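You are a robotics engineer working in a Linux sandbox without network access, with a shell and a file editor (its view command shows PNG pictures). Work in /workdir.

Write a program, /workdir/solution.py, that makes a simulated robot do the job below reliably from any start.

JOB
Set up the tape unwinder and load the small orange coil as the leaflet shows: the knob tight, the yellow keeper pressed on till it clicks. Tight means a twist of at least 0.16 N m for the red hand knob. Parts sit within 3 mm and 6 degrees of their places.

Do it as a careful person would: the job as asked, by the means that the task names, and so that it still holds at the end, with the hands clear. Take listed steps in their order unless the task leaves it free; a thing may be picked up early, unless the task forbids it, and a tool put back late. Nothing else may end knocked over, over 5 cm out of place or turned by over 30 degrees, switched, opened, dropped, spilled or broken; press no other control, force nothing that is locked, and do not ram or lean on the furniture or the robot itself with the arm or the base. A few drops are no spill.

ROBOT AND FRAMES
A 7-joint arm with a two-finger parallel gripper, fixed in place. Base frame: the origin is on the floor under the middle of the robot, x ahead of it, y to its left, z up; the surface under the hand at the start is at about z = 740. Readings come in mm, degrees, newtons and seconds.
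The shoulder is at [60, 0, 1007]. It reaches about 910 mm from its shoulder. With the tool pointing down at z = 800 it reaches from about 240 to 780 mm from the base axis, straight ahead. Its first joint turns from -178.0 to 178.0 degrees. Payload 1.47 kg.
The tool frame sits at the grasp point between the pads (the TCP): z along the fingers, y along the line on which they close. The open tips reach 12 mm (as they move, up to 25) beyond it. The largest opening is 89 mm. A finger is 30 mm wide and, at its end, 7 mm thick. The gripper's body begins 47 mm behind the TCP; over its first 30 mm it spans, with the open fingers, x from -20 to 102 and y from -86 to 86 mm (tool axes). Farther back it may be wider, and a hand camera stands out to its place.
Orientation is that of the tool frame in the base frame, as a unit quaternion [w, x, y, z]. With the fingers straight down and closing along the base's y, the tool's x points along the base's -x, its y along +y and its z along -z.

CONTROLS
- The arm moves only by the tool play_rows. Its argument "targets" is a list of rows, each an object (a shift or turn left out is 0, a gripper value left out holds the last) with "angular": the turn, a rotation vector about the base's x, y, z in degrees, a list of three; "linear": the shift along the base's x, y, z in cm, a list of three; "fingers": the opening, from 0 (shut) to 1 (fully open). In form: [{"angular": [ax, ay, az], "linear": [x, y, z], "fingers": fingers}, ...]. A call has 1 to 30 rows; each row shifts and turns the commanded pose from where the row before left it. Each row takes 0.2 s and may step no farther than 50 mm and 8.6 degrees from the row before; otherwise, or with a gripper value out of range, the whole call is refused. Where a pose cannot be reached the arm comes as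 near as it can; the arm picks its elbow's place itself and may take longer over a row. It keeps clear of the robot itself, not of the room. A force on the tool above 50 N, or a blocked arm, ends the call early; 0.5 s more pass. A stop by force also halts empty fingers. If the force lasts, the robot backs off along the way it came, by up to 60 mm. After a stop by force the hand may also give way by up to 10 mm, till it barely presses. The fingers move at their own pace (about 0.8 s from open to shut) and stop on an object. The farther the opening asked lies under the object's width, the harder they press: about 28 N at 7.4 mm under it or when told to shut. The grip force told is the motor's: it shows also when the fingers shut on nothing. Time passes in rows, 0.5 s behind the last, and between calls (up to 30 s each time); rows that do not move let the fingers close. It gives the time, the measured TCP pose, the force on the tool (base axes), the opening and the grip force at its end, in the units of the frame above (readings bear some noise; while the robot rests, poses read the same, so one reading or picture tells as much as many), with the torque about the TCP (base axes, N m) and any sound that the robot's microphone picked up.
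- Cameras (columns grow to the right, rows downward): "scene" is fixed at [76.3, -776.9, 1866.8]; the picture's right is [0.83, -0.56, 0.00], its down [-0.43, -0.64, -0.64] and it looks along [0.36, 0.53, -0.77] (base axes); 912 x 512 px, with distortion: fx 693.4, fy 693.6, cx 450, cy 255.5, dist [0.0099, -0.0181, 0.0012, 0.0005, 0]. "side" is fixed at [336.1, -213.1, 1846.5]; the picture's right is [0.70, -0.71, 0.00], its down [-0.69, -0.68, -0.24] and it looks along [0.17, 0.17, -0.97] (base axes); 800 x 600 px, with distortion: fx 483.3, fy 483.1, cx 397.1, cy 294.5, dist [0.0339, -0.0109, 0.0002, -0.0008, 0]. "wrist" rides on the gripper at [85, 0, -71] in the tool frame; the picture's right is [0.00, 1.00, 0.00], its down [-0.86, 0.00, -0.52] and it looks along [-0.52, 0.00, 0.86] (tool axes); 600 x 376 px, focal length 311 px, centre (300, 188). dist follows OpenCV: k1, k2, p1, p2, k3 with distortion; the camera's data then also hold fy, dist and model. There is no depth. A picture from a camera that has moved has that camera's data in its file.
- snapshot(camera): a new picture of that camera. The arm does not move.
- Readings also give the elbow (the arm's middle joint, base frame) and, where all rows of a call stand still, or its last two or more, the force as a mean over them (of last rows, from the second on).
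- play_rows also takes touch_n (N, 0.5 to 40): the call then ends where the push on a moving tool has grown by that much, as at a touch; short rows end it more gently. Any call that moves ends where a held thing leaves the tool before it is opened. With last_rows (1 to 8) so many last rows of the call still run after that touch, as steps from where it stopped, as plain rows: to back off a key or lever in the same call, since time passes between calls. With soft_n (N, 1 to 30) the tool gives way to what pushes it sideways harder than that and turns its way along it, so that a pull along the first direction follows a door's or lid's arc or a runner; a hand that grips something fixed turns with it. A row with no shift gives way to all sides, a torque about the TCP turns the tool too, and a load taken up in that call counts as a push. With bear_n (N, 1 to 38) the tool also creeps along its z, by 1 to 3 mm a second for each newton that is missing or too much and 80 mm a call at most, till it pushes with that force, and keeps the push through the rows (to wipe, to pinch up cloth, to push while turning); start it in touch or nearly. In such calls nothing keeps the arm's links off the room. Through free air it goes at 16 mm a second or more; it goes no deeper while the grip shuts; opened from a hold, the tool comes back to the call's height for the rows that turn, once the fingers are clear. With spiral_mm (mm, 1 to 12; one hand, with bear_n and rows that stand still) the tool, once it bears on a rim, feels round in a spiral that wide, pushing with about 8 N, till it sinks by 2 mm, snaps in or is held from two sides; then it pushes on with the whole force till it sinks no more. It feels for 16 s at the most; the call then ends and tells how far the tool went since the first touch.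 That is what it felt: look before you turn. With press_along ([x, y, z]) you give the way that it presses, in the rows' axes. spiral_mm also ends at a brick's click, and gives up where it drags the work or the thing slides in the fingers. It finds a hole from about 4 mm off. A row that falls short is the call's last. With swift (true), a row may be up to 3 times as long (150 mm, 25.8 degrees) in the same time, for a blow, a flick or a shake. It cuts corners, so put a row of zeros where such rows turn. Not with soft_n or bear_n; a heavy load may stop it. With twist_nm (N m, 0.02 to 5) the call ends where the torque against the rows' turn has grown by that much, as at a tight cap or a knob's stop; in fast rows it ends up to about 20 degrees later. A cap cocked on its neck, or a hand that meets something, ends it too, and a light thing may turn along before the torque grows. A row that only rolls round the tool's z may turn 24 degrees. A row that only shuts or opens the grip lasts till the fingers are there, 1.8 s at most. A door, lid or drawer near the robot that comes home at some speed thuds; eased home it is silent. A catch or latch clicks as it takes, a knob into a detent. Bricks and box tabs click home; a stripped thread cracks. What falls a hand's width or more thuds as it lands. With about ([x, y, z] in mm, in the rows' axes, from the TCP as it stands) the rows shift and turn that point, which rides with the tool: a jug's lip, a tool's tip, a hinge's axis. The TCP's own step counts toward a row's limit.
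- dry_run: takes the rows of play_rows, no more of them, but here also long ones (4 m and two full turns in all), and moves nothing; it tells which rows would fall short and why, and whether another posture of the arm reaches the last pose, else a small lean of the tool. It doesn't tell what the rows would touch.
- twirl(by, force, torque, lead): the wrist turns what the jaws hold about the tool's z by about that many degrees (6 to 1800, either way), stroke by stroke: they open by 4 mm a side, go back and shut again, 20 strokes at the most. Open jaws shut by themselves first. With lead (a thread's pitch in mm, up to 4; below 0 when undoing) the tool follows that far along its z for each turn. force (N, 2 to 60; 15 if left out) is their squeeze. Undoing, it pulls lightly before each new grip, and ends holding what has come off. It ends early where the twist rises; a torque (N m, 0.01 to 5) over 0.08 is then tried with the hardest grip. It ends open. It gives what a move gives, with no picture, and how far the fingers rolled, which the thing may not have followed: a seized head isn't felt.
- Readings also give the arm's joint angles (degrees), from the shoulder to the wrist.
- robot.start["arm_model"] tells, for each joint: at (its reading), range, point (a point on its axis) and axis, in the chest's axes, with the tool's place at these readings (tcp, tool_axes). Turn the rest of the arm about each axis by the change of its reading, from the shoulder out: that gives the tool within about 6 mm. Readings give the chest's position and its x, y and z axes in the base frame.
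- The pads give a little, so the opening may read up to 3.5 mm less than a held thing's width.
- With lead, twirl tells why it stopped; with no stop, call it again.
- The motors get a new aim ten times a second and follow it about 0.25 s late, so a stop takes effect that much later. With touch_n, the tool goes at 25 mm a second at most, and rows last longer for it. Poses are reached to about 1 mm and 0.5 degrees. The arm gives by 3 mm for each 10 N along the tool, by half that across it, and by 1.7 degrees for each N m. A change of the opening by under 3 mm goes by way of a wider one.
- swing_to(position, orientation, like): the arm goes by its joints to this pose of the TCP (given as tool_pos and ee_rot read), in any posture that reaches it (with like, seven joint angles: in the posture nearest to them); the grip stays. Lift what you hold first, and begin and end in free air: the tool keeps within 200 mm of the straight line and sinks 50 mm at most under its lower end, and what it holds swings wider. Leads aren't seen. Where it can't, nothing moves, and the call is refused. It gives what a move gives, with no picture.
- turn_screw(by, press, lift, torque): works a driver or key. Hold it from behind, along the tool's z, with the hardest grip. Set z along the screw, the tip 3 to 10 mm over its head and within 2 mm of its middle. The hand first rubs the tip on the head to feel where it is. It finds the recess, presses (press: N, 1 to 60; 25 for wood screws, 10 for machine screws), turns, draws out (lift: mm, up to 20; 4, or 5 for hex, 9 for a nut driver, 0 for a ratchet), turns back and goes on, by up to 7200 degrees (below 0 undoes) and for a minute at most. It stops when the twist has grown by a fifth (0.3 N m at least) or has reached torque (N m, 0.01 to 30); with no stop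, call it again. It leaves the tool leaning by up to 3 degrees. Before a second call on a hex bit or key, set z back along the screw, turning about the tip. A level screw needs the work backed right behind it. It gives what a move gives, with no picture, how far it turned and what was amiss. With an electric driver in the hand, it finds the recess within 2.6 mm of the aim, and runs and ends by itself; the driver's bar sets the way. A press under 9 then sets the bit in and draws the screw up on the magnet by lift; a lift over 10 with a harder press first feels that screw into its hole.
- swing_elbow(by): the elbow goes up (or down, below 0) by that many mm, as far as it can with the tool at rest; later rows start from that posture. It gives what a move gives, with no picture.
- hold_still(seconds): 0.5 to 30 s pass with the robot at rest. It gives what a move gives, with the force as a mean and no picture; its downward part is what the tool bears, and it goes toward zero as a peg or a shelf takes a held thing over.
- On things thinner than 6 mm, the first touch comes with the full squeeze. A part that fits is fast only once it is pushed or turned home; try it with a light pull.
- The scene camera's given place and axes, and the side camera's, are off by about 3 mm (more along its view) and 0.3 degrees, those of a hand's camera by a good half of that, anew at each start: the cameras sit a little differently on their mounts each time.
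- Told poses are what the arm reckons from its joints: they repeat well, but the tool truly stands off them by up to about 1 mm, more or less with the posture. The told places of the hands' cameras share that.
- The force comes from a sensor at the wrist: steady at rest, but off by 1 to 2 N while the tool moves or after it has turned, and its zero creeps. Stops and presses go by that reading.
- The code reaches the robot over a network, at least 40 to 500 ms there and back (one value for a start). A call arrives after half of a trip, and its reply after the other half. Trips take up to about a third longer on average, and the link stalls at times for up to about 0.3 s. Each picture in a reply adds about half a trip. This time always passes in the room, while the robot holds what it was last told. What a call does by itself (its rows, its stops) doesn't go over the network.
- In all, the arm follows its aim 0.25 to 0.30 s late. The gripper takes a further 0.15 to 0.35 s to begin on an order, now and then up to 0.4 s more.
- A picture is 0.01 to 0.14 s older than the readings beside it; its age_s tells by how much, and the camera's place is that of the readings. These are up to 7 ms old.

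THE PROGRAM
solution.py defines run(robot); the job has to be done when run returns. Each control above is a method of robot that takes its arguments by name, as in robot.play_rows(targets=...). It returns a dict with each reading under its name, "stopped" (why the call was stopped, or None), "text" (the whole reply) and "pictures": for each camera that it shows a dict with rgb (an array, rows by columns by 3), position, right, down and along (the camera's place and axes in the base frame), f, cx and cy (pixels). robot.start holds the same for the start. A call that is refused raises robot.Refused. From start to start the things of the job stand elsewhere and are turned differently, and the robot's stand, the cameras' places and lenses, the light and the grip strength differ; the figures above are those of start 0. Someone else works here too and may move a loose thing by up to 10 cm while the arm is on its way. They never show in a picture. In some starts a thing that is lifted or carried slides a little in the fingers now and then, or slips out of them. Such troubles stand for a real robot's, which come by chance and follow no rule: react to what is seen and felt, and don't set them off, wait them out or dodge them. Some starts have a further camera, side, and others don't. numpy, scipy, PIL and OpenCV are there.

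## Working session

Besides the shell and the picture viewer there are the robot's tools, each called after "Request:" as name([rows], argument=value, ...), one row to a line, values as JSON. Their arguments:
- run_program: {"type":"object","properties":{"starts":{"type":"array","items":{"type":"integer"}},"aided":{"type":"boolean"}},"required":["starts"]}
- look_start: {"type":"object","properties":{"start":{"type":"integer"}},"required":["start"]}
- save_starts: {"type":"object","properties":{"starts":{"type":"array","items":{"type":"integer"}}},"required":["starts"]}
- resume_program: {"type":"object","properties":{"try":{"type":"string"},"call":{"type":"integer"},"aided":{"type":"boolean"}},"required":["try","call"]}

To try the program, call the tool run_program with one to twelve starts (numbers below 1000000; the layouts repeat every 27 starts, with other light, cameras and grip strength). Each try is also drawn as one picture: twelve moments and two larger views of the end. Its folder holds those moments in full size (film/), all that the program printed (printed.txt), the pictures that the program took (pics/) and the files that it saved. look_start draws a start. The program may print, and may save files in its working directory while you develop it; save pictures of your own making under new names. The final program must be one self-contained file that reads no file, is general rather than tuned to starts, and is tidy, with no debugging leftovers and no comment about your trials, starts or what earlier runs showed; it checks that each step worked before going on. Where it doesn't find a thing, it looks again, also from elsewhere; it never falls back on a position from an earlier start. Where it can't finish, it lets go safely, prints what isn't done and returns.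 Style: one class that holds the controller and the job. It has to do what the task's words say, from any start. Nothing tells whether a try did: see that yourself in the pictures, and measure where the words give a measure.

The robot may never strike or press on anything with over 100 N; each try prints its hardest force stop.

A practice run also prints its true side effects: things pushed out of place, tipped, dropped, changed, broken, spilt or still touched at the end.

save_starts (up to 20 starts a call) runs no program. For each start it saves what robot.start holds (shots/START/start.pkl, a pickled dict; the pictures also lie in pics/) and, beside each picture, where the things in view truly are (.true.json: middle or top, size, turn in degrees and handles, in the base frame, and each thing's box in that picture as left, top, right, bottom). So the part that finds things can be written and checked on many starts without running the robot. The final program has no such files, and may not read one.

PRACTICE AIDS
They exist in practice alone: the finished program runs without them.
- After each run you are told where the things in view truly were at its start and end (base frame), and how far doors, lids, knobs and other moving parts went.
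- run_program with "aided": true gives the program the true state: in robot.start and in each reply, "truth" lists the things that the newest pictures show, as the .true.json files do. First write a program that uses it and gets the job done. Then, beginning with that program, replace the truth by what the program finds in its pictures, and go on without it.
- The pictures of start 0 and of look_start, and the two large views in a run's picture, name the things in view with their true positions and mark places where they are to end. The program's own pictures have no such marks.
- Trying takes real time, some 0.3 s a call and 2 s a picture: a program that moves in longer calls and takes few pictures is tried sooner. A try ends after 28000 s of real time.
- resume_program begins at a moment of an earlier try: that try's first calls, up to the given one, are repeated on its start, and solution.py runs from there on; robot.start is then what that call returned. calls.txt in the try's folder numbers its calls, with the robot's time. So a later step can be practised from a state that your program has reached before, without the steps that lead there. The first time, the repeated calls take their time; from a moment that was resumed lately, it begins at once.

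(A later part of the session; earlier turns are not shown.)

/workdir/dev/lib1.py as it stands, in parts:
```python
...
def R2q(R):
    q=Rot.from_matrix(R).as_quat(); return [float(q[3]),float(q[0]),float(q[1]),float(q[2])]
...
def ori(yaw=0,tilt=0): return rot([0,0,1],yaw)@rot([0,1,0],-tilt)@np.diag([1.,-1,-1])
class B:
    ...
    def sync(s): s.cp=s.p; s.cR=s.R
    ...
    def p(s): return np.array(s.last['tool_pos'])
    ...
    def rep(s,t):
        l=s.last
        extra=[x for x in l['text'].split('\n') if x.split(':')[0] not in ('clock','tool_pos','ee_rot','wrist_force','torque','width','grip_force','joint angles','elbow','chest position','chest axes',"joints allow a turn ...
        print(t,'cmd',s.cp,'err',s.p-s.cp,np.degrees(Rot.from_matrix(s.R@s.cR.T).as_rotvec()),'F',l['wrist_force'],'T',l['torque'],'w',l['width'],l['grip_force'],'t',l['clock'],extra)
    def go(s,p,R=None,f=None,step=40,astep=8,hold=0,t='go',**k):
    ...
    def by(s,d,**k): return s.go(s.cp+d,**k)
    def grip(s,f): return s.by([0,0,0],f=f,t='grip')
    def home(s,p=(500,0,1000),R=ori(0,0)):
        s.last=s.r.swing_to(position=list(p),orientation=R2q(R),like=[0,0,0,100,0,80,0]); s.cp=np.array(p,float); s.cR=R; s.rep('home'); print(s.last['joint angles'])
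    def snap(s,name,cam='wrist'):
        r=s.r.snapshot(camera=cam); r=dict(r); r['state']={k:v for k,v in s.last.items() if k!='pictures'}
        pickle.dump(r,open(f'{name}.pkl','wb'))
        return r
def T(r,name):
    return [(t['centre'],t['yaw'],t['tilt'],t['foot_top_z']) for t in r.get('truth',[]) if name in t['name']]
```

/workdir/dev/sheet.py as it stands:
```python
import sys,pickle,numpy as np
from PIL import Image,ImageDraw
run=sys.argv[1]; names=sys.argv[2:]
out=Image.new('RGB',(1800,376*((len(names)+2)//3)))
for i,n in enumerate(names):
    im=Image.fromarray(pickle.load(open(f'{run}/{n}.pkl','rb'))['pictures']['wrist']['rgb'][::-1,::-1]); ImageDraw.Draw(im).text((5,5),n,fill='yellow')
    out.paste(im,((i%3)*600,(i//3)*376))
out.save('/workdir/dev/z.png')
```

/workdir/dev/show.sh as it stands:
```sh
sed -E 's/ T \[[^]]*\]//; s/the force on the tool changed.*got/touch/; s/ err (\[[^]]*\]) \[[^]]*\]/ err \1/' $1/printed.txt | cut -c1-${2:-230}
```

View /workdir/dev/z.png

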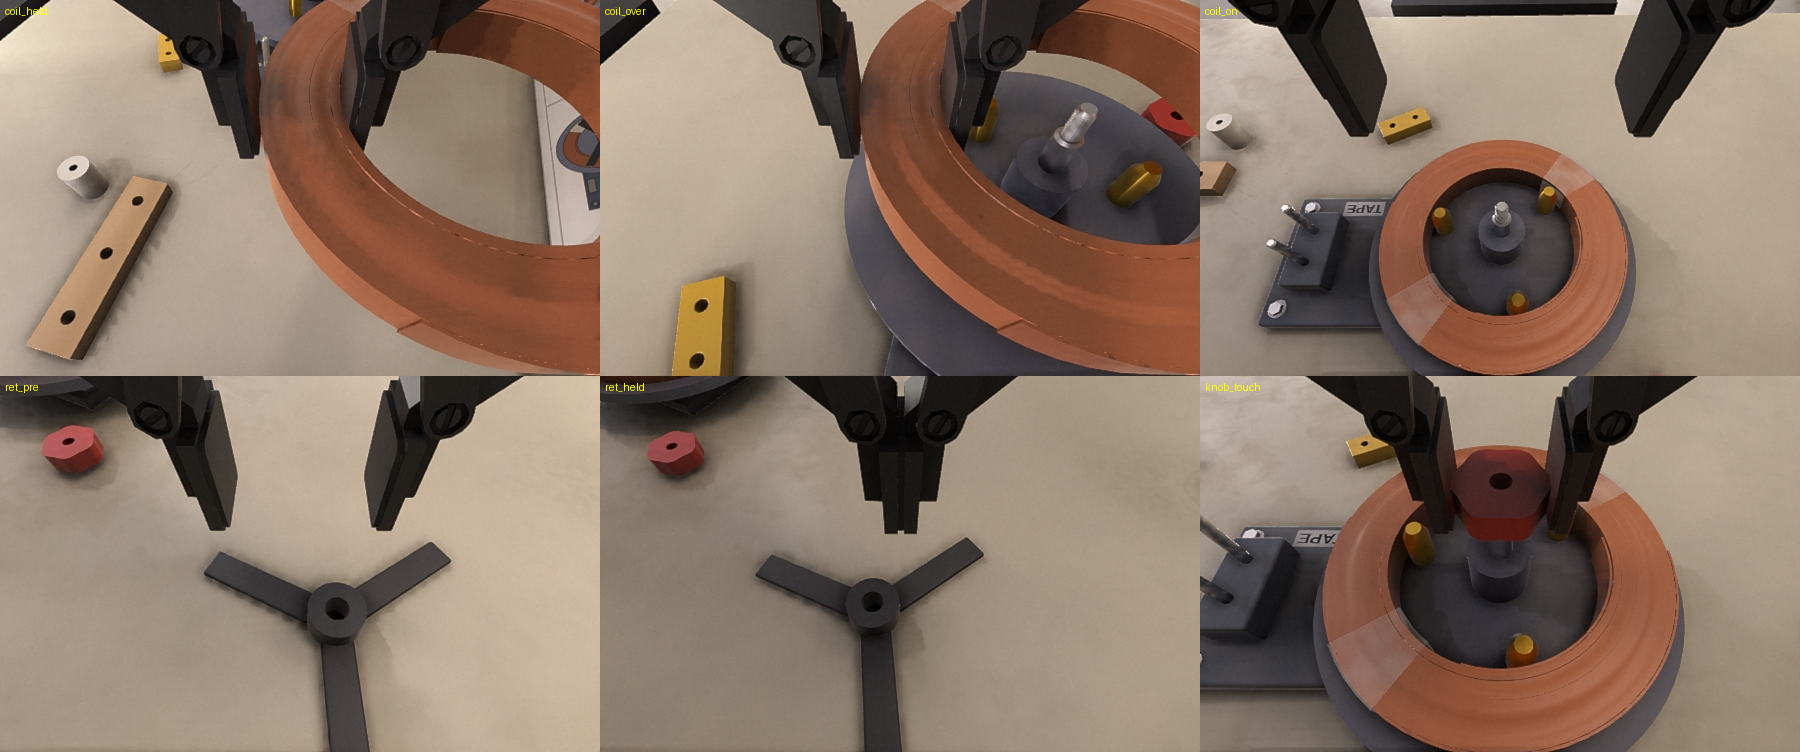

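```bash
cd /workdir
cat > dev/p5.py <<'E'
def run(robot):
    b=B(robot)
    S=np.array([560.4,40,0])
    h=np.array([693,369.5,750]); R=ori(30,20); z=R[:,2]
    b.go([600,200,930],ori(30,20),f=.6); b.go(h-z*120); b.go(h-z*70,hold=1); print(T(b.snap('ret_pre'),'retainer'))
    b.go(h-z*22,touch_n=5); b.grip(0); b.by([0,0,130],hold=3); print(T(b.snap('ret_held'),'retainer'))
    R=ori(12,20); z=R[:,2]; s=S-z*22
    b.go(s+[0,0,880],R,hold=1); b.go(s+[0,0,858],hold=1); b.snap('ret_over'); b.by([0,0,-55],touch_n=6); b.grip(.6); b.by([0,0,80],hold=1); print(T(b.snap('ret_on'),'retainer'))
    k=np.array([664,143,0.])
    b.go(k+[0,0,900],ori(45),f=.7); b.go(k+[0,0,830],hold=1); print(T(b.snap('knob_pre'),'knob'))
    b.go(k+[0,0,768],touch_n=5); b.grip(0); b.go(k+[0,0,900],hold=3); b.snap('knob_held')
    b.go(S+[0,0,900],ori(0),hold=1); b.go(S+[0,0,875],hold=1); b.by([0,0,-25],touch_n=4); print(T(b.snap('knob_touch'),'knob'))
    for i in range(3):
        b.last=robot.twirl(by=720,force=15,torque=0.25,lead=1.25); b.rep('twirl'); b.sync(); print(b.last['joint angles'],T(b.snap(f'knob_t{i}'),'knob'),T(b.snap('x'),'retainer'))
E
cat dev/lib1.py dev/p5.py > solution.py
```

```text
(no output)
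```

Request:
resume_program(try="runs/009_start0", call=137, aided=true)

```text
start 0: the program ran to its end; ended at 406 s after 35 calls; force stops 0; side effects: none; picture: runs/010_start0/film.png
truly, at the start (base frame, mm): thrust bearing middle [711.0, 22.0, 748.0], turned 94.0 degrees; coil plate middle [459.0, 257.0, 758.0], turned 163.0 degrees; centring pin middle [562.0, -176.0, 757.0], turned -145.0 degrees; centring pin middle [425.0, -166.0, 757.0], turned 95.0 degrees; centring pin middle [634.0, -393.0, 757.0], turned -138.0 degrees; small orange tape coil middle [684.0, -241.0, 751.0], turned -85.0 degrees; three-armed coil retainer middle [707.0, 378.0, 749.0], turned -59.0 degrees; white guide roller middle [427.0, -246.0, 755.0], turned -2.0 degrees; white guide roller middle [533.0, -427.0, 755.0], turned 131.0 degrees; red hand knob middle [664.0, 143.0, 749.0], turned 165.0 degrees; yellow roller keeper middle [412.0, -65.0, 747.0], turned -152.0 degrees
truly, at the end (base frame, mm): coil plate middle [560.0, 40.0, 786.0], turned 162.0 degrees; centring pin middle [606.0, 50.0, 785.0], turned -43.0 degrees; centring pin middle [546.0, -5.0, 785.0], turned -166.0 degrees; centring pin middle [529.0, 75.0, 785.0], turned -164.0 degrees; small orange tape coil middle [560.0, 41.0, 787.0], turned -84.0 degrees; three-armed coil retainer middle [576.0, 44.0, 813.0], turned -76.0 degrees; white guide roller middle [427.0, -246.0, 755.0], turned -2.0 degrees; white guide roller middle [533.0, -427.0, 755.0], turned 131.0 degrees; red hand knob middle [560.0, 40.0, 832.0], turned 122.0 degrees; yellow roller keeper middle [412.0, -65.0, 747.0], turned -152.0 degrees; leaflet middle [909.0, -18.0, 873.0], turned -94.0 degrees
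0, 44.0, 813.0], -76.0, 0, [804.0, 822.0])]
go cmd [664. 143. 900.] err [0.9 0.2 1. ] [0.11 0.04 0.18] F [-0.1, -0.4, -0.8] T [0.07, -0.03, 0.01] w 62.0 0.0 t 232.8 []
go cmd [664. 143. 830.] err [0.  0.4 0.6] [0.11 0.04 0.13] F [-0.4, -0.7, -0.6] T [0.11, -0.07, 0.0] w 62.0 0.1 t 234.1 []
[([664.0, 143.0, 749.0], 165.0, 0, [740.0, 758.0])]
go cmd [664. 143. 768.] err [0.3 0.2 1.2] [ 0.15 -0.06  0.13] F [0.0, -0.3, 0.2] T [0.04, 0.0, 0.0] w 62.0 0.0 t 237.5 []
grip cmd [664. 143. 768.] err [0.3 0.2 1.2] [ 0.15 -0.06  0.13] F [-0.1, 0.1, 0.4] T [0.0, -0.01, 0.0] w 37.2 28.1 t 239.5 ['mean force: [0.0, -0.03, 0.15]']
go cmd [664. 143. 900.] err [0.  0.6 1.1] [ 0.15 -0.06  0.13] F [0.4, 0.0, -0.4] T [0.0, 0.06, 0.0] w 37.2 27.7 t 241.6 ['mean force: [0.07, -0.03, -0.08]']
go cmd [560.4  40.  900. ] err [-0.4  0.3  0.9] [ 0.11  0.   -0.23] F [0.2, 0.0, 0.1] T [0.0, 0.03, -0.01] w 37.2 27.8 t 244.1 []
go cmd [560.4  40.  875. ] err [ 0.1 -0.1  0.5] [ 0.11  0.   -0.23] F [-0.3, -0.3, 0.6] T [0.04, -0.06, 0.0] w 37.2 27.6 t 245.2 []
go cmd [560.4  40.  850. ] err [ 0.5 -0.5  9.3] [ 0.23  0.   -0.23] F [0.8, 0.3, 0.9] T [0.0, 0.12, -0.01] w 37.2 27.9 t 246.8 ["stopped in row 1: the force on the tool changed by as much as was asked; the commanded pose now lies on the row's line, as far along as the tool got"]
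[([560.0, 40.0, 839.0], 119.0, 0, [830.0, 848.0])]
twirl cmd [560.9  39.5 859.3] err [-0.9  0.1 -2. ] [  0.54  -0.18 179.54] F [2.1, 3.0, -7.9] T [-0.45, 0.32, 0.0] w 55.2 0.0 t 290.6 ['mean force: [1.96, 3.29, -8.11]', 'fingers rolled: 720.0', 'strokes: 5']
[44.4, 18.7, -42.3, 117.9, 16.4, 49.5, 173.5] [([560.0, 40.0, 837.0], 119.0, 0, [828.0, 846.0])] [([576.0, 44.0, 813.0], -76.0, 0, [804.0, 822.0])]
twirl cmd [560.   39.6 857.3] err [ 0.8 -0.5 -1.6] [ 0.8   0.34 -0.8 ] F [1.8, 3.2, -7.9] T [-0.47, 0.28, 0.0] w 55.2 0.0 t 343.9 ['mean force: [1.78, 3.46, -7.84]', 'fingers rolled: 720.0', 'strokes: 5']
[44.1, 19.2, -42.3, 117.5, 17.8, 50.0, 173.1] [([560.0, 40.0, 834.0], 118.0, 0, [825.0, 843.0])] [([576.0, 44.0, 813.0], -76.0, 0, [804.0, 822.0])]
twirl cmd [560.8  39.1 855.7] err [ 0.   0.3 -1.1] [ 1.08 -0.65 62.82] F [1.0, 1.7, -4.0] T [-0.25, 0.16, 0.01] w 55.2 0.1 t 405.1 ['mean force: [1.19, 1.78, -4.02]', 'fingers rolled: 671.0', 'strokes: 6', 'stopped: the twist at the wrist rose to the torque asked for']
[38.9, 18.3, -36.8, 117.4, 15.6, 49.8, 111.7] [([560.0, 40.0, 832.0], 122.0, 0, [823.0, 841.0])] [([576.0, 44.0, 813.0], -76.0, 0, [804.0, 822.0])]
```

```bash
cd /workdir; sh dev/show.sh runs/010_start0 | sed -n '1,15p'; python3 dev/sheet.py runs/010_start0 ret_pre ret_held ret_over knob_touch knob_t0 knob_t2; grep twirl runs/010_start0/calls.txt; python3 -c "
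import pickle
print(pickle.load(open('runs/010_start0/knob_t2.pkl','rb'))['state'])"
```

```text
go cmd [600. 200. 930.] err [-1.6  0.7  0. ] F [0.2, 0.4, 0.8] w 53.6 0.0 t 212.5 []
go cmd [657.46 348.98 862.76] err [-0.76  0.42  0.44] F [0.6, 0.3, 1.2] w 53.6 0.1 t 214.2 []
go cmd [672.27 357.53 815.78] err [-0.57  0.47  0.42] F [0.4, -0.2, 0.6] w 53.6 0.0 t 215.4 []
[([707.0, 378.0, 749.0], -59.0, 0, [740.0, 758.0])]
go cmd [686.48 365.74 770.67] err [-0.88 -0.14 -0.27] F [-0.1, 0.1, 0.1] w 53.6 0.1 t 218.2 []
grip cmd [686.48 365.74 770.67] err [-0.48 -0.04  2.13] F [-0.8, -0.3, 2.6] w 30.0 28.1 t 219.7 ['mean force: [-0.53, 0.02, 1.65]']
go cmd [686.48 365.74 900.67] err [-1.18  0.16  0.13] F [-0.3, 0.2, -0.3] w 30.0 27.9 t 221.8 ['mean force: [-0.24, 0.19, -0.08]']
[([707.0, 380.0, 877.0], -58.0, 0, [868.0, 886.0])]
go cmd [553.04  38.44 900.67] err [-1.04 -0.34  0.33] F [0.3, 0.6, 0.2] w 30.0 27.5 t 224.7 []
go cmd [553.04  38.44 878.67] err [-0.14 -0.54 -0.07] F [-0.5, 0.4, 0.3] w 30.0 28.2 t 225.8 []
go cmd [553.04  38.44 823.67] err [-0.84 -0.44 30.03] F [0.0, -0.5, -0.7] w 30.0 27.8 t 228.1 ["stopped in row 2: touch"]
grip cmd [552.2  38.  853.7] err [-0.2  0.1  1.3] F [0.6, -0.1, -0.3] w 52.8 0.0 t 229.6 ['mean force: [0.38, -0.08, -0.4]']
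go cmd [552.2  38.  933.7] err [0.3 0.5 1.1] F [0.4, 0.3, 0.0] w 52.8 0.1 t 230.8 []
[([576.0, 44.0, 813.0], -76.0, 0, [804.0, 822.0])]
go cmd [664. 143. 900.] err [0.9 0.2 1. ] F [-0.1, -0.4, -0.8] w 62.0 0.0 t 232.8 []
164 290.6 s twirl
167 343.9 s twirl
170 405.1 s twirl
{'stopped': 'the twist at the wrist rose to the torque asked for', 'text': 'clock: 405.1\ntool_pos: [560.8, 39.4, 854.6]\nee_rot: [-0.003, -0.51, 0.86, 0.011]\nwrist_force: [1.0, 1.7, -4.0]\nmean force: [1.19, 1.78, -4.02]\ntorque: [-0.25, 0.16, 0.01]\nwidth: 55.2\ngrip_force: 0.1\njoint angles: [38.9, 18.3, -36.8, 117.4, 15.6, 49.8, 111.7]\nelbow: [181.8, 57.9, 1272.0]\nchest position: [-0.1, -0.2, 1007.0]\nchest axes: [[1.0, 0.0, 0.0], [0.0, 1.0, 0.0], [0.0, 0.0, 1.0]]\nfingers rolled: 671.0\nstrokes: 6\nstopped: the twist at the wrist rose to the torque asked for', 'clock': 405.1, 'tool_pos': [560.8, 39.4, 854.6], 'ee_rot': [-0.003, -0.51, 0.86, 0.011], 'wrist_force': [1.0, 1.7, -4.0], 'mean force': [1.19, 1.78, -4.02], 'torque': [-0.25, 0.16, 0.01], 'width': 55.2, 'grip_force': 0.1, 'joint angles': [38.9, 18.3, -36.8, 117.4, 15.6, 49.8, 111.7], 'elbow': [181.8, 57.9, 1272.0], 'chest position': [-0.1, -0.2, 1007.0], 'chest axes': [[1.0, 0.0, 0.0], [0.0, 1.0, 0.0], [0.0, 0.0, 1.0]], 'fingers rolled': 671.0, 'strokes': 6, 'truth': [{'name': 'coil plate', 'centre': [560.0, 40.0, 786.0], 'size': [199.0, 200.0, 36.0], 'yaw': 162.0, 'tilt': 0, 'foot_top_z': [768.0, 804.0]}, {'name': 'centring pin', 'centre': [606.0, 50.0, 785.0], 'size': [14.0, 14.0, 34.0], 'yaw': -43.0, 'tilt': 0, 'foot_top_z': [768.0, 802.0]}, {'name': 'centring pin', 'centre': [546.0, -5.0, 785.0], 'size': [14.0, 14.0, 34.0], 'yaw': -166.0, 'tilt': 0, 'foot_top_z': [768.0, 802.0]}, {'name': 'centring pin', 'centre': [529.0, 75.0, 785.0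], 'size': [14.0, 14.0, 34.0], 'yaw': -164.0, 'tilt': 0, 'foot_top_z': [768.0, 802.0]}, {'name': 'small orange tape coil', 'centre': [560.0, 41.0, 787.0], 'size': [174.0, 174.0, 22.0], 'yaw': -84.0, 'tilt': 0, 'foot_top_z': [776.0, 798.0]}, {'name': 'three-armed coil retainer', 'centre': [576.0, 44.0, 813.0], 'size': [151.0, 131.0, 18.0], 'yaw': -76.0, 'tilt': 0, 'foot_top_z': [804.0, 822.0]}, {'name': 'white guide roller', 'centre': [427.0, -246.0, 755.0], 'size': [24.0, 24.0, 30.0], 'yaw': -2.0, 'tilt': 0, 'foot_top_z': [740.0, 770.0]}, {'name': 'white guide roller', 'centre': [533.0, -427.0, 755.0], 'size': [24.0, 24.0, 30.0], 'yaw': 131.0, 'tilt': 0, 'foot_top_z': [740.0, 770.0]}, {'name': 'red hand knob', 'centre': [560.0, 40.0, 832.0], 'size': [37.0, 37.0, 18.0], 'yaw': 122.0, 'tilt': 0, 'foot_top_z': [823.0, 841.0]}, {'name': 'yellow roller keeper', 'centre': [412.0, -65.0, 747.0], 'size': [22.0, 52.0, 14.0], 'yaw': -152.0, 'tilt': 0, 'foot_top_z': [740.0, 754.0]}, {'name': 'leaflet', 'centre': [909.0, -18.0, 873.0], 'size': [420.0, 193.0, 265.0], 'yaw': -94.0, 'tilt': 0, 'foot_top_z': [740.0, 1005.0]}]}
```

View /workdir/dev/z.png

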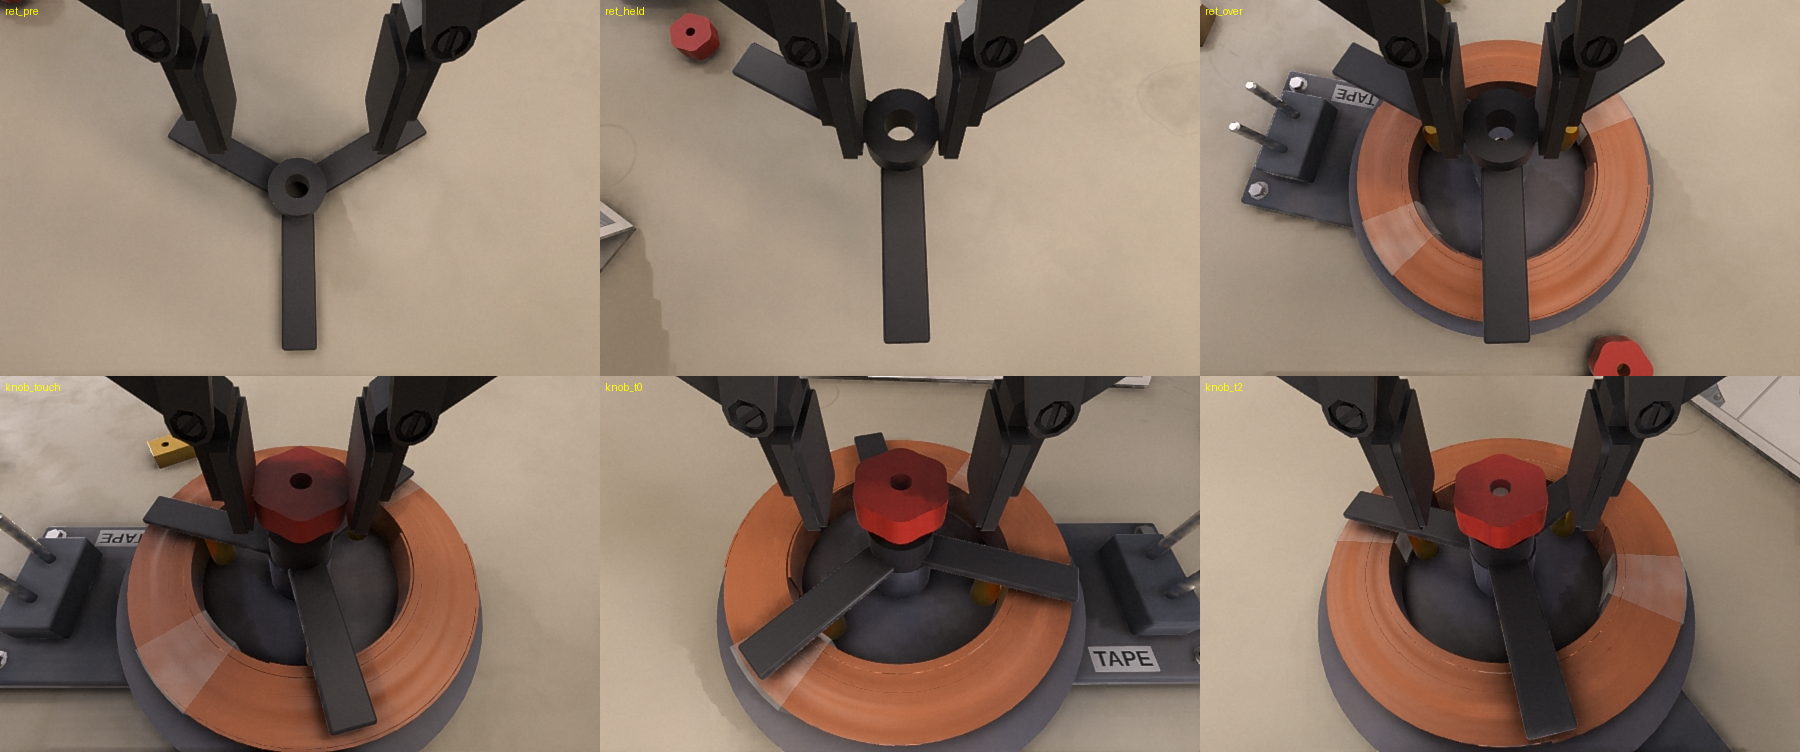

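```bash
cd /workdir
cat > dev/p6.py <<'E'
def run(robot):
    b=B(robot)
    b.by([0,0,70],f=1); b.home((520,-100,950))
    for k,((x,y),px) in enumerate([((427,-246),547.5),((533,-427),572.5)]):
        b.go([x,y,900],ori(-30),f=.55); b.go([x,y,830],hold=2); print(T(b.snap(f'r_pre{k}'),'roller')); b.go([x,y,775],hold=1,touch_n=5); b.grip(0)
        b.go([x,y,900],hold=2); b.go([px,-110,900],ori(0)); b.go([px,-110,865],hold=2); b.snap(f'r_over{k}')
        b.by([0,0,-62],touch_n=4); 
        if b.p[2]>820: b.by([0,0,0],hold=2,bear_n=5,spiral_mm=3); b.sync()
        print(T(b.snap(f'r_in{k}'),'roller')); b.grip(.45); b.by([0,0,80]); print(T(b.snap(f'r_on{k}'),'roller'))
    b.go([412,-65,900],ori(-62),f=.55); b.go([412,-65,830],hold=2); print(T(b.snap('k_pre'),'keeper')); b.go([412,-65,767],touch_n=5); b.grip(0)
    b.by([0,0,130]); b.go([560,-110,890],ori(0)); b.go([560,-110,860],hold=2); print(T(b.snap('k_over'),'keeper'))
    b.by([0,0,-30],touch_n=3); print(T(b.snap('k_touch'),'keeper'))
    for i in range(14):
        b.by([0,0,-1.5],hold=2)
        if b.last['wrist_force'][2]>30: break
    print(T(b.snap('k_in'),'keeper'))
    b.grip(.6); b.by([0,0,80]); print(T(b.snap('k_on'),'keeper'))
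E
cat dev/lib1.py dev/p6.py > solution.py
```

```text
(no output)
```

Request:
resume_program(try="runs/010_start0", call=170, aided=true)

```text
start 0: the program ran to its end; ended at 495 s after 60 calls; force stops 0; side effects: none; picture: runs/011_start0/film.png
truly, at the start (base frame, mm): thrust bearing middle [711.0, 22.0, 748.0], turned 94.0 degrees; coil plate middle [459.0, 257.0, 758.0], turned 163.0 degrees; centring pin middle [562.0, -176.0, 757.0], turned -145.0 degrees; centring pin middle [425.0, -166.0, 757.0], turned 95.0 degrees; centring pin middle [634.0, -393.0, 757.0], turned -138.0 degrees; small orange tape coil middle [684.0, -241.0, 751.0], turned -85.0 degrees; three-armed coil retainer middle [707.0, 378.0, 749.0], turned -59.0 degrees; white guide roller middle [427.0, -246.0, 755.0], turned -2.0 degrees; white guide roller middle [533.0, -427.0, 755.0], turned 131.0 degrees; red hand knob middle [664.0, 143.0, 749.0], turned 165.0 degrees; yellow roller keeper middle [412.0, -65.0, 747.0], turned -152.0 degrees
truly, at the end (base frame, mm): coil plate middle [560.0, 40.0, 786.0], turned 162.0 degrees; centring pin middle [606.0, 50.0, 785.0], turned -43.0 degrees; centring pin middle [546.0, -5.0, 785.0], turned -166.0 degrees; centring pin middle [529.0, 75.0, 785.0], turned -164.0 degrees; small orange tape coil middle [560.0, 41.0, 787.0], turned -84.0 degrees; three-armed coil retainer middle [576.0, 44.0, 813.0], turned -76.0 degrees; white guide roller middle [548.0, -110.0, 787.0], turned 25.0 degrees; white guide roller middle [573.0, -109.0, 787.0], turned 158.0 degrees; red hand knob middle [560.0, 40.0, 832.0], turned 122.0 degrees; yellow roller keeper middle [560.0, -110.0, 810.0], turned -90.0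 degrees; leaflet middle [909.0, -18.0, 873.0], turned -94.0 degrees
7.6 t 475.7 ['mean force: [-1.56, -0.46, 3.32]']
go cmd [ 560.3 -109.8  837.1] err [-0.3 -0.2  0.5] [-0.11  0.    0.  ] F [-1.5, -2.7, 0.2] T [0.04, 0.09, 0.02] w 22.0 27.5 t 477.0 ['mean force: [-1.68, -2.8, 0.21]']
go cmd [ 560.3 -109.8  835.6] err [-0.2 -0.4  0.8] [-0.11  0.    0.  ] F [-2.3, -2.5, 1.1] T [0.04, 0.11, 0.02] w 22.0 28.0 t 478.3 ['mean force: [-2.5, -2.5, 1.35]']
go cmd [ 560.3 -109.8  834.1] err [-0.4 -0.5  0.9] [-0.11  0.    0.  ] F [-2.4, -2.3, 1.0] T [0.01, 0.14, 0.02] w 22.0 28.1 t 479.6 ['mean force: [-2.6, -2.29, 1.24]']
go cmd [ 560.3 -109.8  832.6] err [-0.1 -0.2  1. ] [-0.11  0.    0.  ] F [-2.5, -2.2, 1.2] T [-0.01, 0.14, 0.02] w 22.0 28.0 t 480.9 ['mean force: [-2.68, -2.14, 1.14]']
go cmd [ 560.3 -109.8  831.1] err [-0.3 -0.4  1.8] [-0.11  0.    0.  ] F [-3.3, -2.1, 2.5] T [0.01, 0.11, 0.02] w 22.0 27.8 t 482.1 ['mean force: [-3.4, -2.13, 2.53]']
go cmd [ 560.3 -109.8  829.6] err [-0.7 -0.8  2.3] [-0.12 -0.23 -0.  ] F [-4.3, -2.6, 4.1] T [0.01, 0.12, 0.03] w 22.0 27.7 t 483.4 ['mean force: [-4.92, -2.32, 4.23]', 'heard: snap']
go cmd [ 560.3 -109.8  828.1] err [-0.7 -0.8  3.8] [-0.12 -0.23 -0.  ] F [-4.5, -1.9, 5.5] T [0.04, 0.11, 0.01] w 22.0 27.9 t 484.7 ['mean force: [-4.7, -1.88, 5.6]']
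go cmd [ 560.3 -109.8  826.6] err [-0.7 -0.8  5.3] [-0.12 -0.23 -0.  ] F [-6.8, -1.4, 9.3] T [0.04, 0.13, 0.01] w 22.0 27.8 t 486.0 ['mean force: [-6.6, -1.47, 9.22]']
go cmd [ 560.3 -109.8  825.1] err [-0.7 -0.8  6.8] [-0.12 -0.23 -0.  ] F [-7.8, -1.1, 11.5] T [0.04, 0.16, 0.01] w 22.0 28.1 t 487.3 ['mean force: [-7.76, -1.15, 11.26]']
go cmd [ 560.3 -109.8  823.6] err [-0.7 -0.8  8.3] [-0.12 -0.23 -0.  ] F [-9.7, -0.6, 15.1] T [0.04, 0.23, 0.01] w 22.0 28.0 t 488.6 ['mean force: [-9.72, -0.64, 14.98]']
go cmd [ 560.3 -109.8  822.1] err [-0.7 -0.8  9.8] [-0.12 -0.23 -0.  ] F [-10.8, -0.4, 16.9] T [0.03, 0.24, 0.01] w 22.0 27.6 t 489.9 ['mean force: [-10.68, -0.41, 16.95]']
go cmd [ 560.3 -109.8  820.6] err [-0.7 -0.8 11.3] [-0.12 -0.23 -0.  ] F [-12.9, 0.2, 20.4] T [0.02, 0.27, 0.01] w 22.0 27.9 t 491.1 ['mean force: [-12.81, 0.1, 20.44]']
[([560.0, -110.0, 810.0], -90.0, 0, [803.0, 817.0])]
grip cmd [ 560.3 -109.8  820.6] err [-0.7 -0.8 11.3] [-0.12 -0.23 -0.  ] F [0.4, -0.5, -0.4] T [0.07, 0.05, 0.0] w 52.8 0.0 t 493.6 ['mean force: [0.1, -0.57, -0.29]']
go cmd [ 560.3 -109.8  900.6] err [-0.2  0.8 -0.1] [-0.12 -0.23 -0.  ] F [0.5, -0.6, -0.8] T [0.1, 0.07, 0.0] w 52.8 0.0 t 494.7 []
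[([560.0, -110.0, 810.0], -90.0, 0, [803.0, 817.0])]
```

```bash
cd /workdir; sh dev/show.sh runs/011_start0 200 | sed -n '8,15p;21,60p'; python3 dev/sheet.py runs/011_start0 r_over0 r_over1 r_on1 k_over k_touch k_on
```

```text
grip cmd [ 427. -246.  775.] err [ 0.  -0.1 -0.2] F [0.4, -0.1, 0.2] w 22.8 28.1 t 418.2 ['mean force: [0.3, -0.05, 0.09]']
go cmd [ 427. -246.  900.] err [-0.2 -0.5  0. ] F [0.1, -0.3, -0.6] w 22.8 28.0 t 420.1 ['mean force: [-0.26, 0.06, -0.15]']
go cmd [ 547.5 -110.   900. ] err [-0.1 -0.2  0. ] F [-0.1, -0.3, 0.3] w 22.8 27.6 t 421.8 []
go cmd [ 547.5 -110.   865. ] err [ 0.3 -0.8  0. ] F [-0.1, 0.0, -0.1] w 22.8 27.5 t 423.1 ['mean force: [0.4, -0.19, -0.54]']
go cmd [ 547.5 -110.   803. ] err [ 0.  -0.6  3.8] F [0.4, -0.3, 0.6] w 22.4 27.9 t 426.7 ["stopped in row 2: touch"]
[([548.0, -110.0, 787.0], 25.0, 0, [772.0, 802.0]), ([533.0, -427.0, 755.0], 131.0, 0, [740.0, 770.0]), ([412.0, -65.0, 747.0], -152.0, 0, [740.0, 754.0])]
grip cmd [ 547.5 -110.6  806.8] err [0.  0.1 0. ] F [0.7, -0.4, 0.4] w 39.6 0.1 t 428.4 ['mean force: [0.75, -0.37, 0.43]']
go cmd [ 547.5 -110.6  886.8] err [-0.3  0.7 -0.8] F [-0.1, -0.1, -0.2] w 39.6 0.1 t 429.5 []
grip cmd [ 533. -427.  775.] err [-0.2  0.7 -0.3] F [-0.2, 0.4, -0.2] w 22.0 27.7 t 439.8 ['mean force: [0.16, 0.39, -0.03]']
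go cmd [ 533. -427.  900.] err [ 0.2  1.  -0.4] F [-0.2, 0.1, -0.3] w 22.0 27.7 t 441.7 ['mean force: [-0.35, 0.55, -0.06]']
go cmd [ 572.5 -110.   900. ] err [-0.1  1.2 -0.6] F [-0.1, -0.1, 0.1] w 22.0 28.4 t 444.0 []
go cmd [ 572.5 -110.   865. ] err [-0.7  0.7  0.2] F [-0.2, 0.3, 0.3] w 22.0 27.8 t 445.3 ['mean force: [0.14, 0.38, -0.26]']
go cmd [ 572.5 -110.   803. ] err [ 0.7  0.7 44.7] F [0.1, -0.2, 1.2] w 22.0 28.5 t 447.2 ["stopped in row 1: touch"]
go cmd [ 573.2 -109.3  847.7] err [ -0.8  -0.9 -41. ] F [0.2, -0.3, 0.4] w 22.0 28.2 t 454.6 ['mean force: [0.18, -0.15, 1.77]', 'the tool went since the first touch: [-0.8, -1.0, -41.0]', 'stopped in
[([548.0, -110.0, 787.0], 25.0, 0, [772.0, 802.0]), ([573.0, -109.0, 787.0], 158.0, 0, [772.0, 802.0]), ([412.0, -65.0, 747.0], -152.0, 0, [740.0, 754.0])]
grip cmd [ 572.4 -110.2  806.7] err [0. 0. 0.] F [0.0, -0.2, 0.0] w 40.4 0.0 t 456.1 ['mean force: [0.15, -0.14, -0.04]']
go cmd [ 572.4 -110.2  886.7] err [-0.3 -0.2 -0.3] F [0.1, -0.2, -0.2] w 40.4 0.0 t 457.2 []
[([548.0, -110.0, 787.0], 25.0, 0, [772.0, 802.0]), ([573.0, -109.0, 787.0], 158.0, 0, [772.0, 802.0]), ([412.0, -65.0, 747.0], -152.0, 0, [740.0, 754.0])]
go cmd [412. -65. 900.] err [ 0.1  0.1 -0.1] F [0.3, 0.4, -2.0] w 48.4 0.1 t 459.6 []
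go cmd [412. -65. 830.] err [-0.2  0.   0. ] F [0.0, 0.0, -1.3] w 48.4 0.0 t 461.1 ['mean force: [0.43, 0.09, -1.75]']
[([412.0, -65.0, 747.0], -152.0, 0, [740.0, 754.0])]
go cmd [412. -65. 767.] err [0.4 0.2 0.1] F [0.5, 0.0, -0.1] w 48.4 0.0 t 464.5 []
grip cmd [412. -65. 767.] err [0.4 0.1 0.1] F [0.4, 0.1, -0.2] w 22.0 27.9 t 466.0 ['mean force: [0.47, 0.03, -0.19]']
go cmd [412. -65. 897.] err [-0.2  0.2  0.5] F [0.3, 0.3, -0.3] w 22.0 27.9 t 467.5 []
go cmd [ 560. -110.  890.] err [ 0.5  0.7 -0.2] F [0.6, 0.0, 0.9] w 22.0 27.8 t 469.8 []
go cmd [ 560. -110.  860.] err [0.5 0.3 0. ] F [0.0, 0.2, 1.3] w 22.0 27.7 t 471.1 ['mean force: [0.22, 0.02, 0.78]']
[([561.0, -109.0, 838.0], -90.0, 0, [830.0, 845.0])]
go cmd [ 560. -110.  830.] err [ 0.3  0.2 11.6] F [-0.5, -0.3, 0.1] w 22.0 27.3 t 473.0 ["stopped in row 1: touch"]
[([561.0, -109.0, 819.0], -90.0, 0, [812.0, 827.0])]
go cmd [ 560.3 -109.8  840.1] err [-0.1  0.   1.3] F [-0.7, -0.4, 1.9] w 22.0 27.8 t 474.5 ['mean force: [-0.82, -0.23, 1.62]']
go cmd [ 560.3 -109.8  838.6] err [-0.3 -0.2 -0.5] F [0.6, -2.3, -0.3] w 22.0 27.6 t 475.7 ['mean force: [-1.56, -0.46, 3.32]']
go cmd [ 560.3 -109.8  837.1] err [-0.3 -0.2  0.5] F [-1.5, -2.7, 0.2] w 22.0 27.5 t 477.0 ['mean force: [-1.68, -2.8, 0.21]']
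go cmd [ 560.3 -109.8  835.6] err [-0.2 -0.4  0.8] F [-2.3, -2.5, 1.1] w 22.0 28.0 t 478.3 ['mean force: [-2.5, -2.5, 1.35]']
go cmd [ 560.3 -109.8  834.1] err [-0.4 -0.5  0.9] F [-2.4, -2.3, 1.0] w 22.0 28.1 t 479.6 ['mean force: [-2.6, -2.29, 1.24]']
go cmd [ 560.3 -109.8  832.6] err [-0.1 -0.2  1. ] F [-2.5, -2.2, 1.2] w 22.0 28.0 t 480.9 ['mean force: [-2.68, -2.14, 1.14]']
go cmd [ 560.3 -109.8  831.1] err [-0.3 -0.4  1.8] F [-3.3, -2.1, 2.5] w 22.0 27.8 t 482.1 ['mean force: [-3.4, -2.13, 2.53]']
go cmd [ 560.3 -109.8  829.6] err [-0.7 -0.8  2.3] F [-4.3, -2.6, 4.1] w 22.0 27.7 t 483.4 ['mean force: [-4.92, -2.32, 4.23]', 'heard: snap']
go cmd [ 560.3 -109.8  828.1] err [-0.7 -0.8  3.8] F [-4.5, -1.9, 5.5] w 22.0 27.9 t 484.7 ['mean force: [-4.7, -1.88, 5.6]']
go cmd [ 560.3 -109.8  826.6] err [-0.7 -0.8  5.3] F [-6.8, -1.4, 9.3] w 22.0 27.8 t 486.0 ['mean force: [-6.6, -1.47, 9.22]']
go cmd [ 560.3 -109.8  825.1] err [-0.7 -0.8  6.8] F [-7.8, -1.1, 11.5] w 22.0 28.1 t 487.3 ['mean force: [-7.76, -1.15, 11.26]']
go cmd [ 560.3 -109.8  823.6] err [-0.7 -0.8  8.3] F [-9.7, -0.6, 15.1] w 22.0 28.0 t 488.6 ['mean force: [-9.72, -0.64, 14.98]']
go cmd [ 560.3 -109.8  822.1] err [-0.7 -0.8  9.8] F [-10.8, -0.4, 16.9] w 22.0 27.6 t 489.9 ['mean force: [-10.68, -0.41, 16.95]']
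go cmd [ 560.3 -109.8  820.6] err [-0.7 -0.8 11.3] F [-12.9, 0.2, 20.4] w 22.0 27.9 t 491.1 ['mean force: [-12.81, 0.1, 20.44]']
[([560.0, -110.0, 810.0], -90.0, 0, [803.0, 817.0])]
grip cmd [ 560.3 -109.8  820.6] err [-0.7 -0.8 11.3] F [0.4, -0.5, -0.4] w 52.8 0.0 t 493.6 ['mean force: [0.1, -0.57, -0.29]']
go cmd [ 560.3 -109.8  900.6] err [-0.2  0.8 -0.1] F [0.5, -0.6, -0.8] w 52.8 0.0 t 494.7 []
[([560.0, -110.0, 810.0], -90.0, 0, [803.0, 817.0])]
```

View /workdir/dev/z.png

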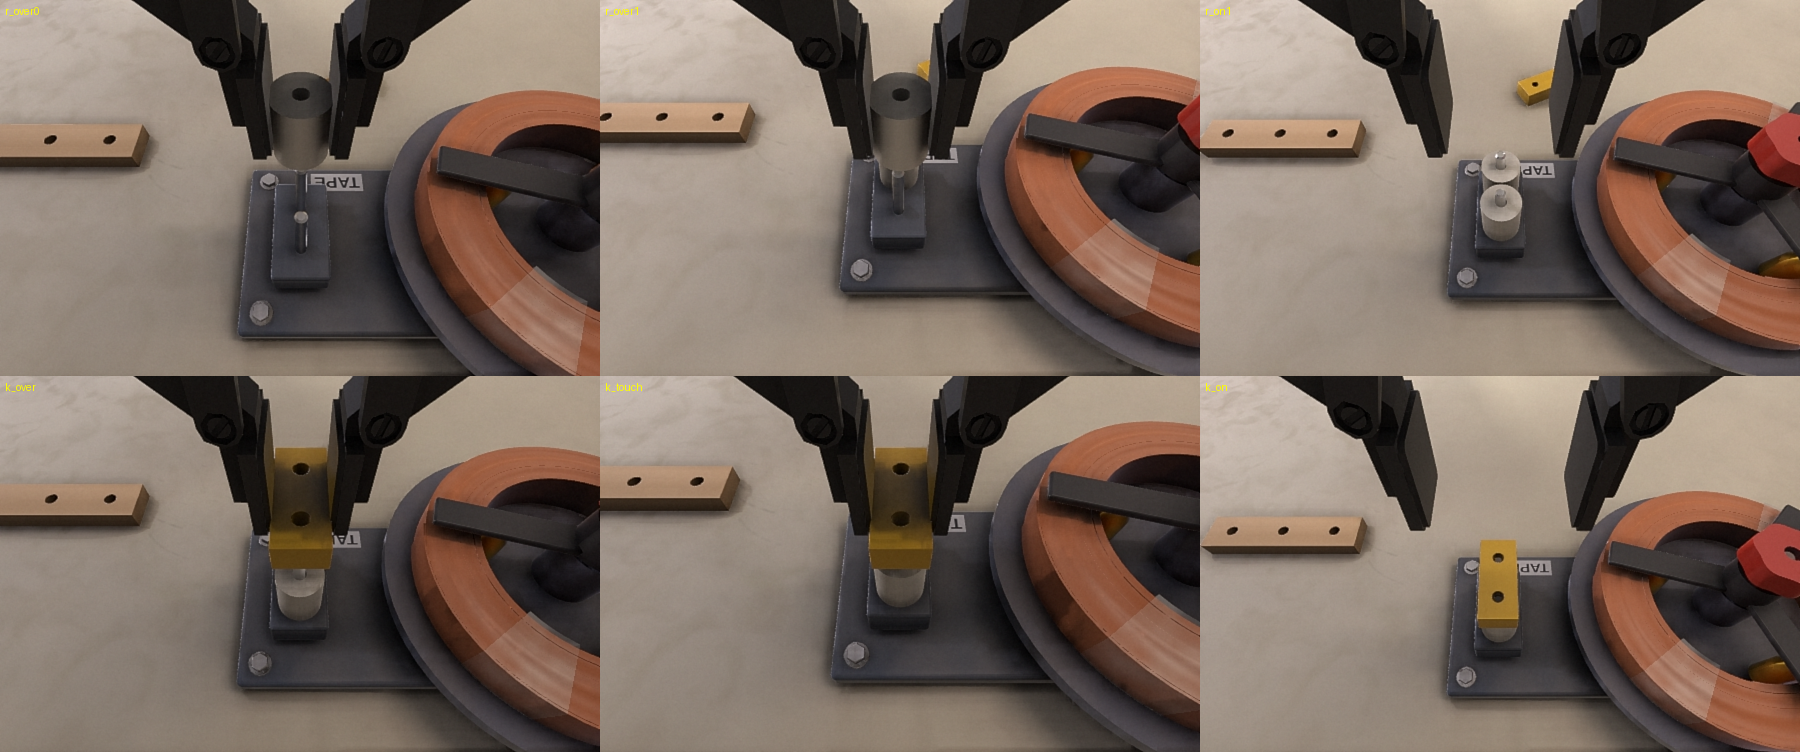

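```bash
cd /workdir
cat > dev/p7.py <<'E'
def run(robot):
    b=B(robot)
    p=b.p; az=np.degrees(np.arctan2(p[1],p[0]-60))
    def at(az,r,z): return np.array([60+r*np.cos(np.radians(az)),r*np.sin(np.radians(az)),z])
    b.last=robot.swing_to(position=at(az,450,1080).tolist(),orientation=R2q(ori(az,25)),like=[az,0,0,100,0,55,0]); b.cp=at(az,450,1080); b.cR=ori(az,25); b.rep('home'); print(b.last['joint angles'])
    for i,a in enumerate((-50,-15,25)):
        b.go(at(a,500,1110),ori(a,35),hold=1); print(b.last['joint angles']); b.snap(f's{i}')
    b.snap('scene','scene')
    for i,a in enumerate((-35,10)):
        b.go(at(a,480,930),ori(a,0),hold=1); b.snap(f'n{i}')
E
cat dev/lib1.py dev/p7.py > solution.py
```

```text
(no output)
```

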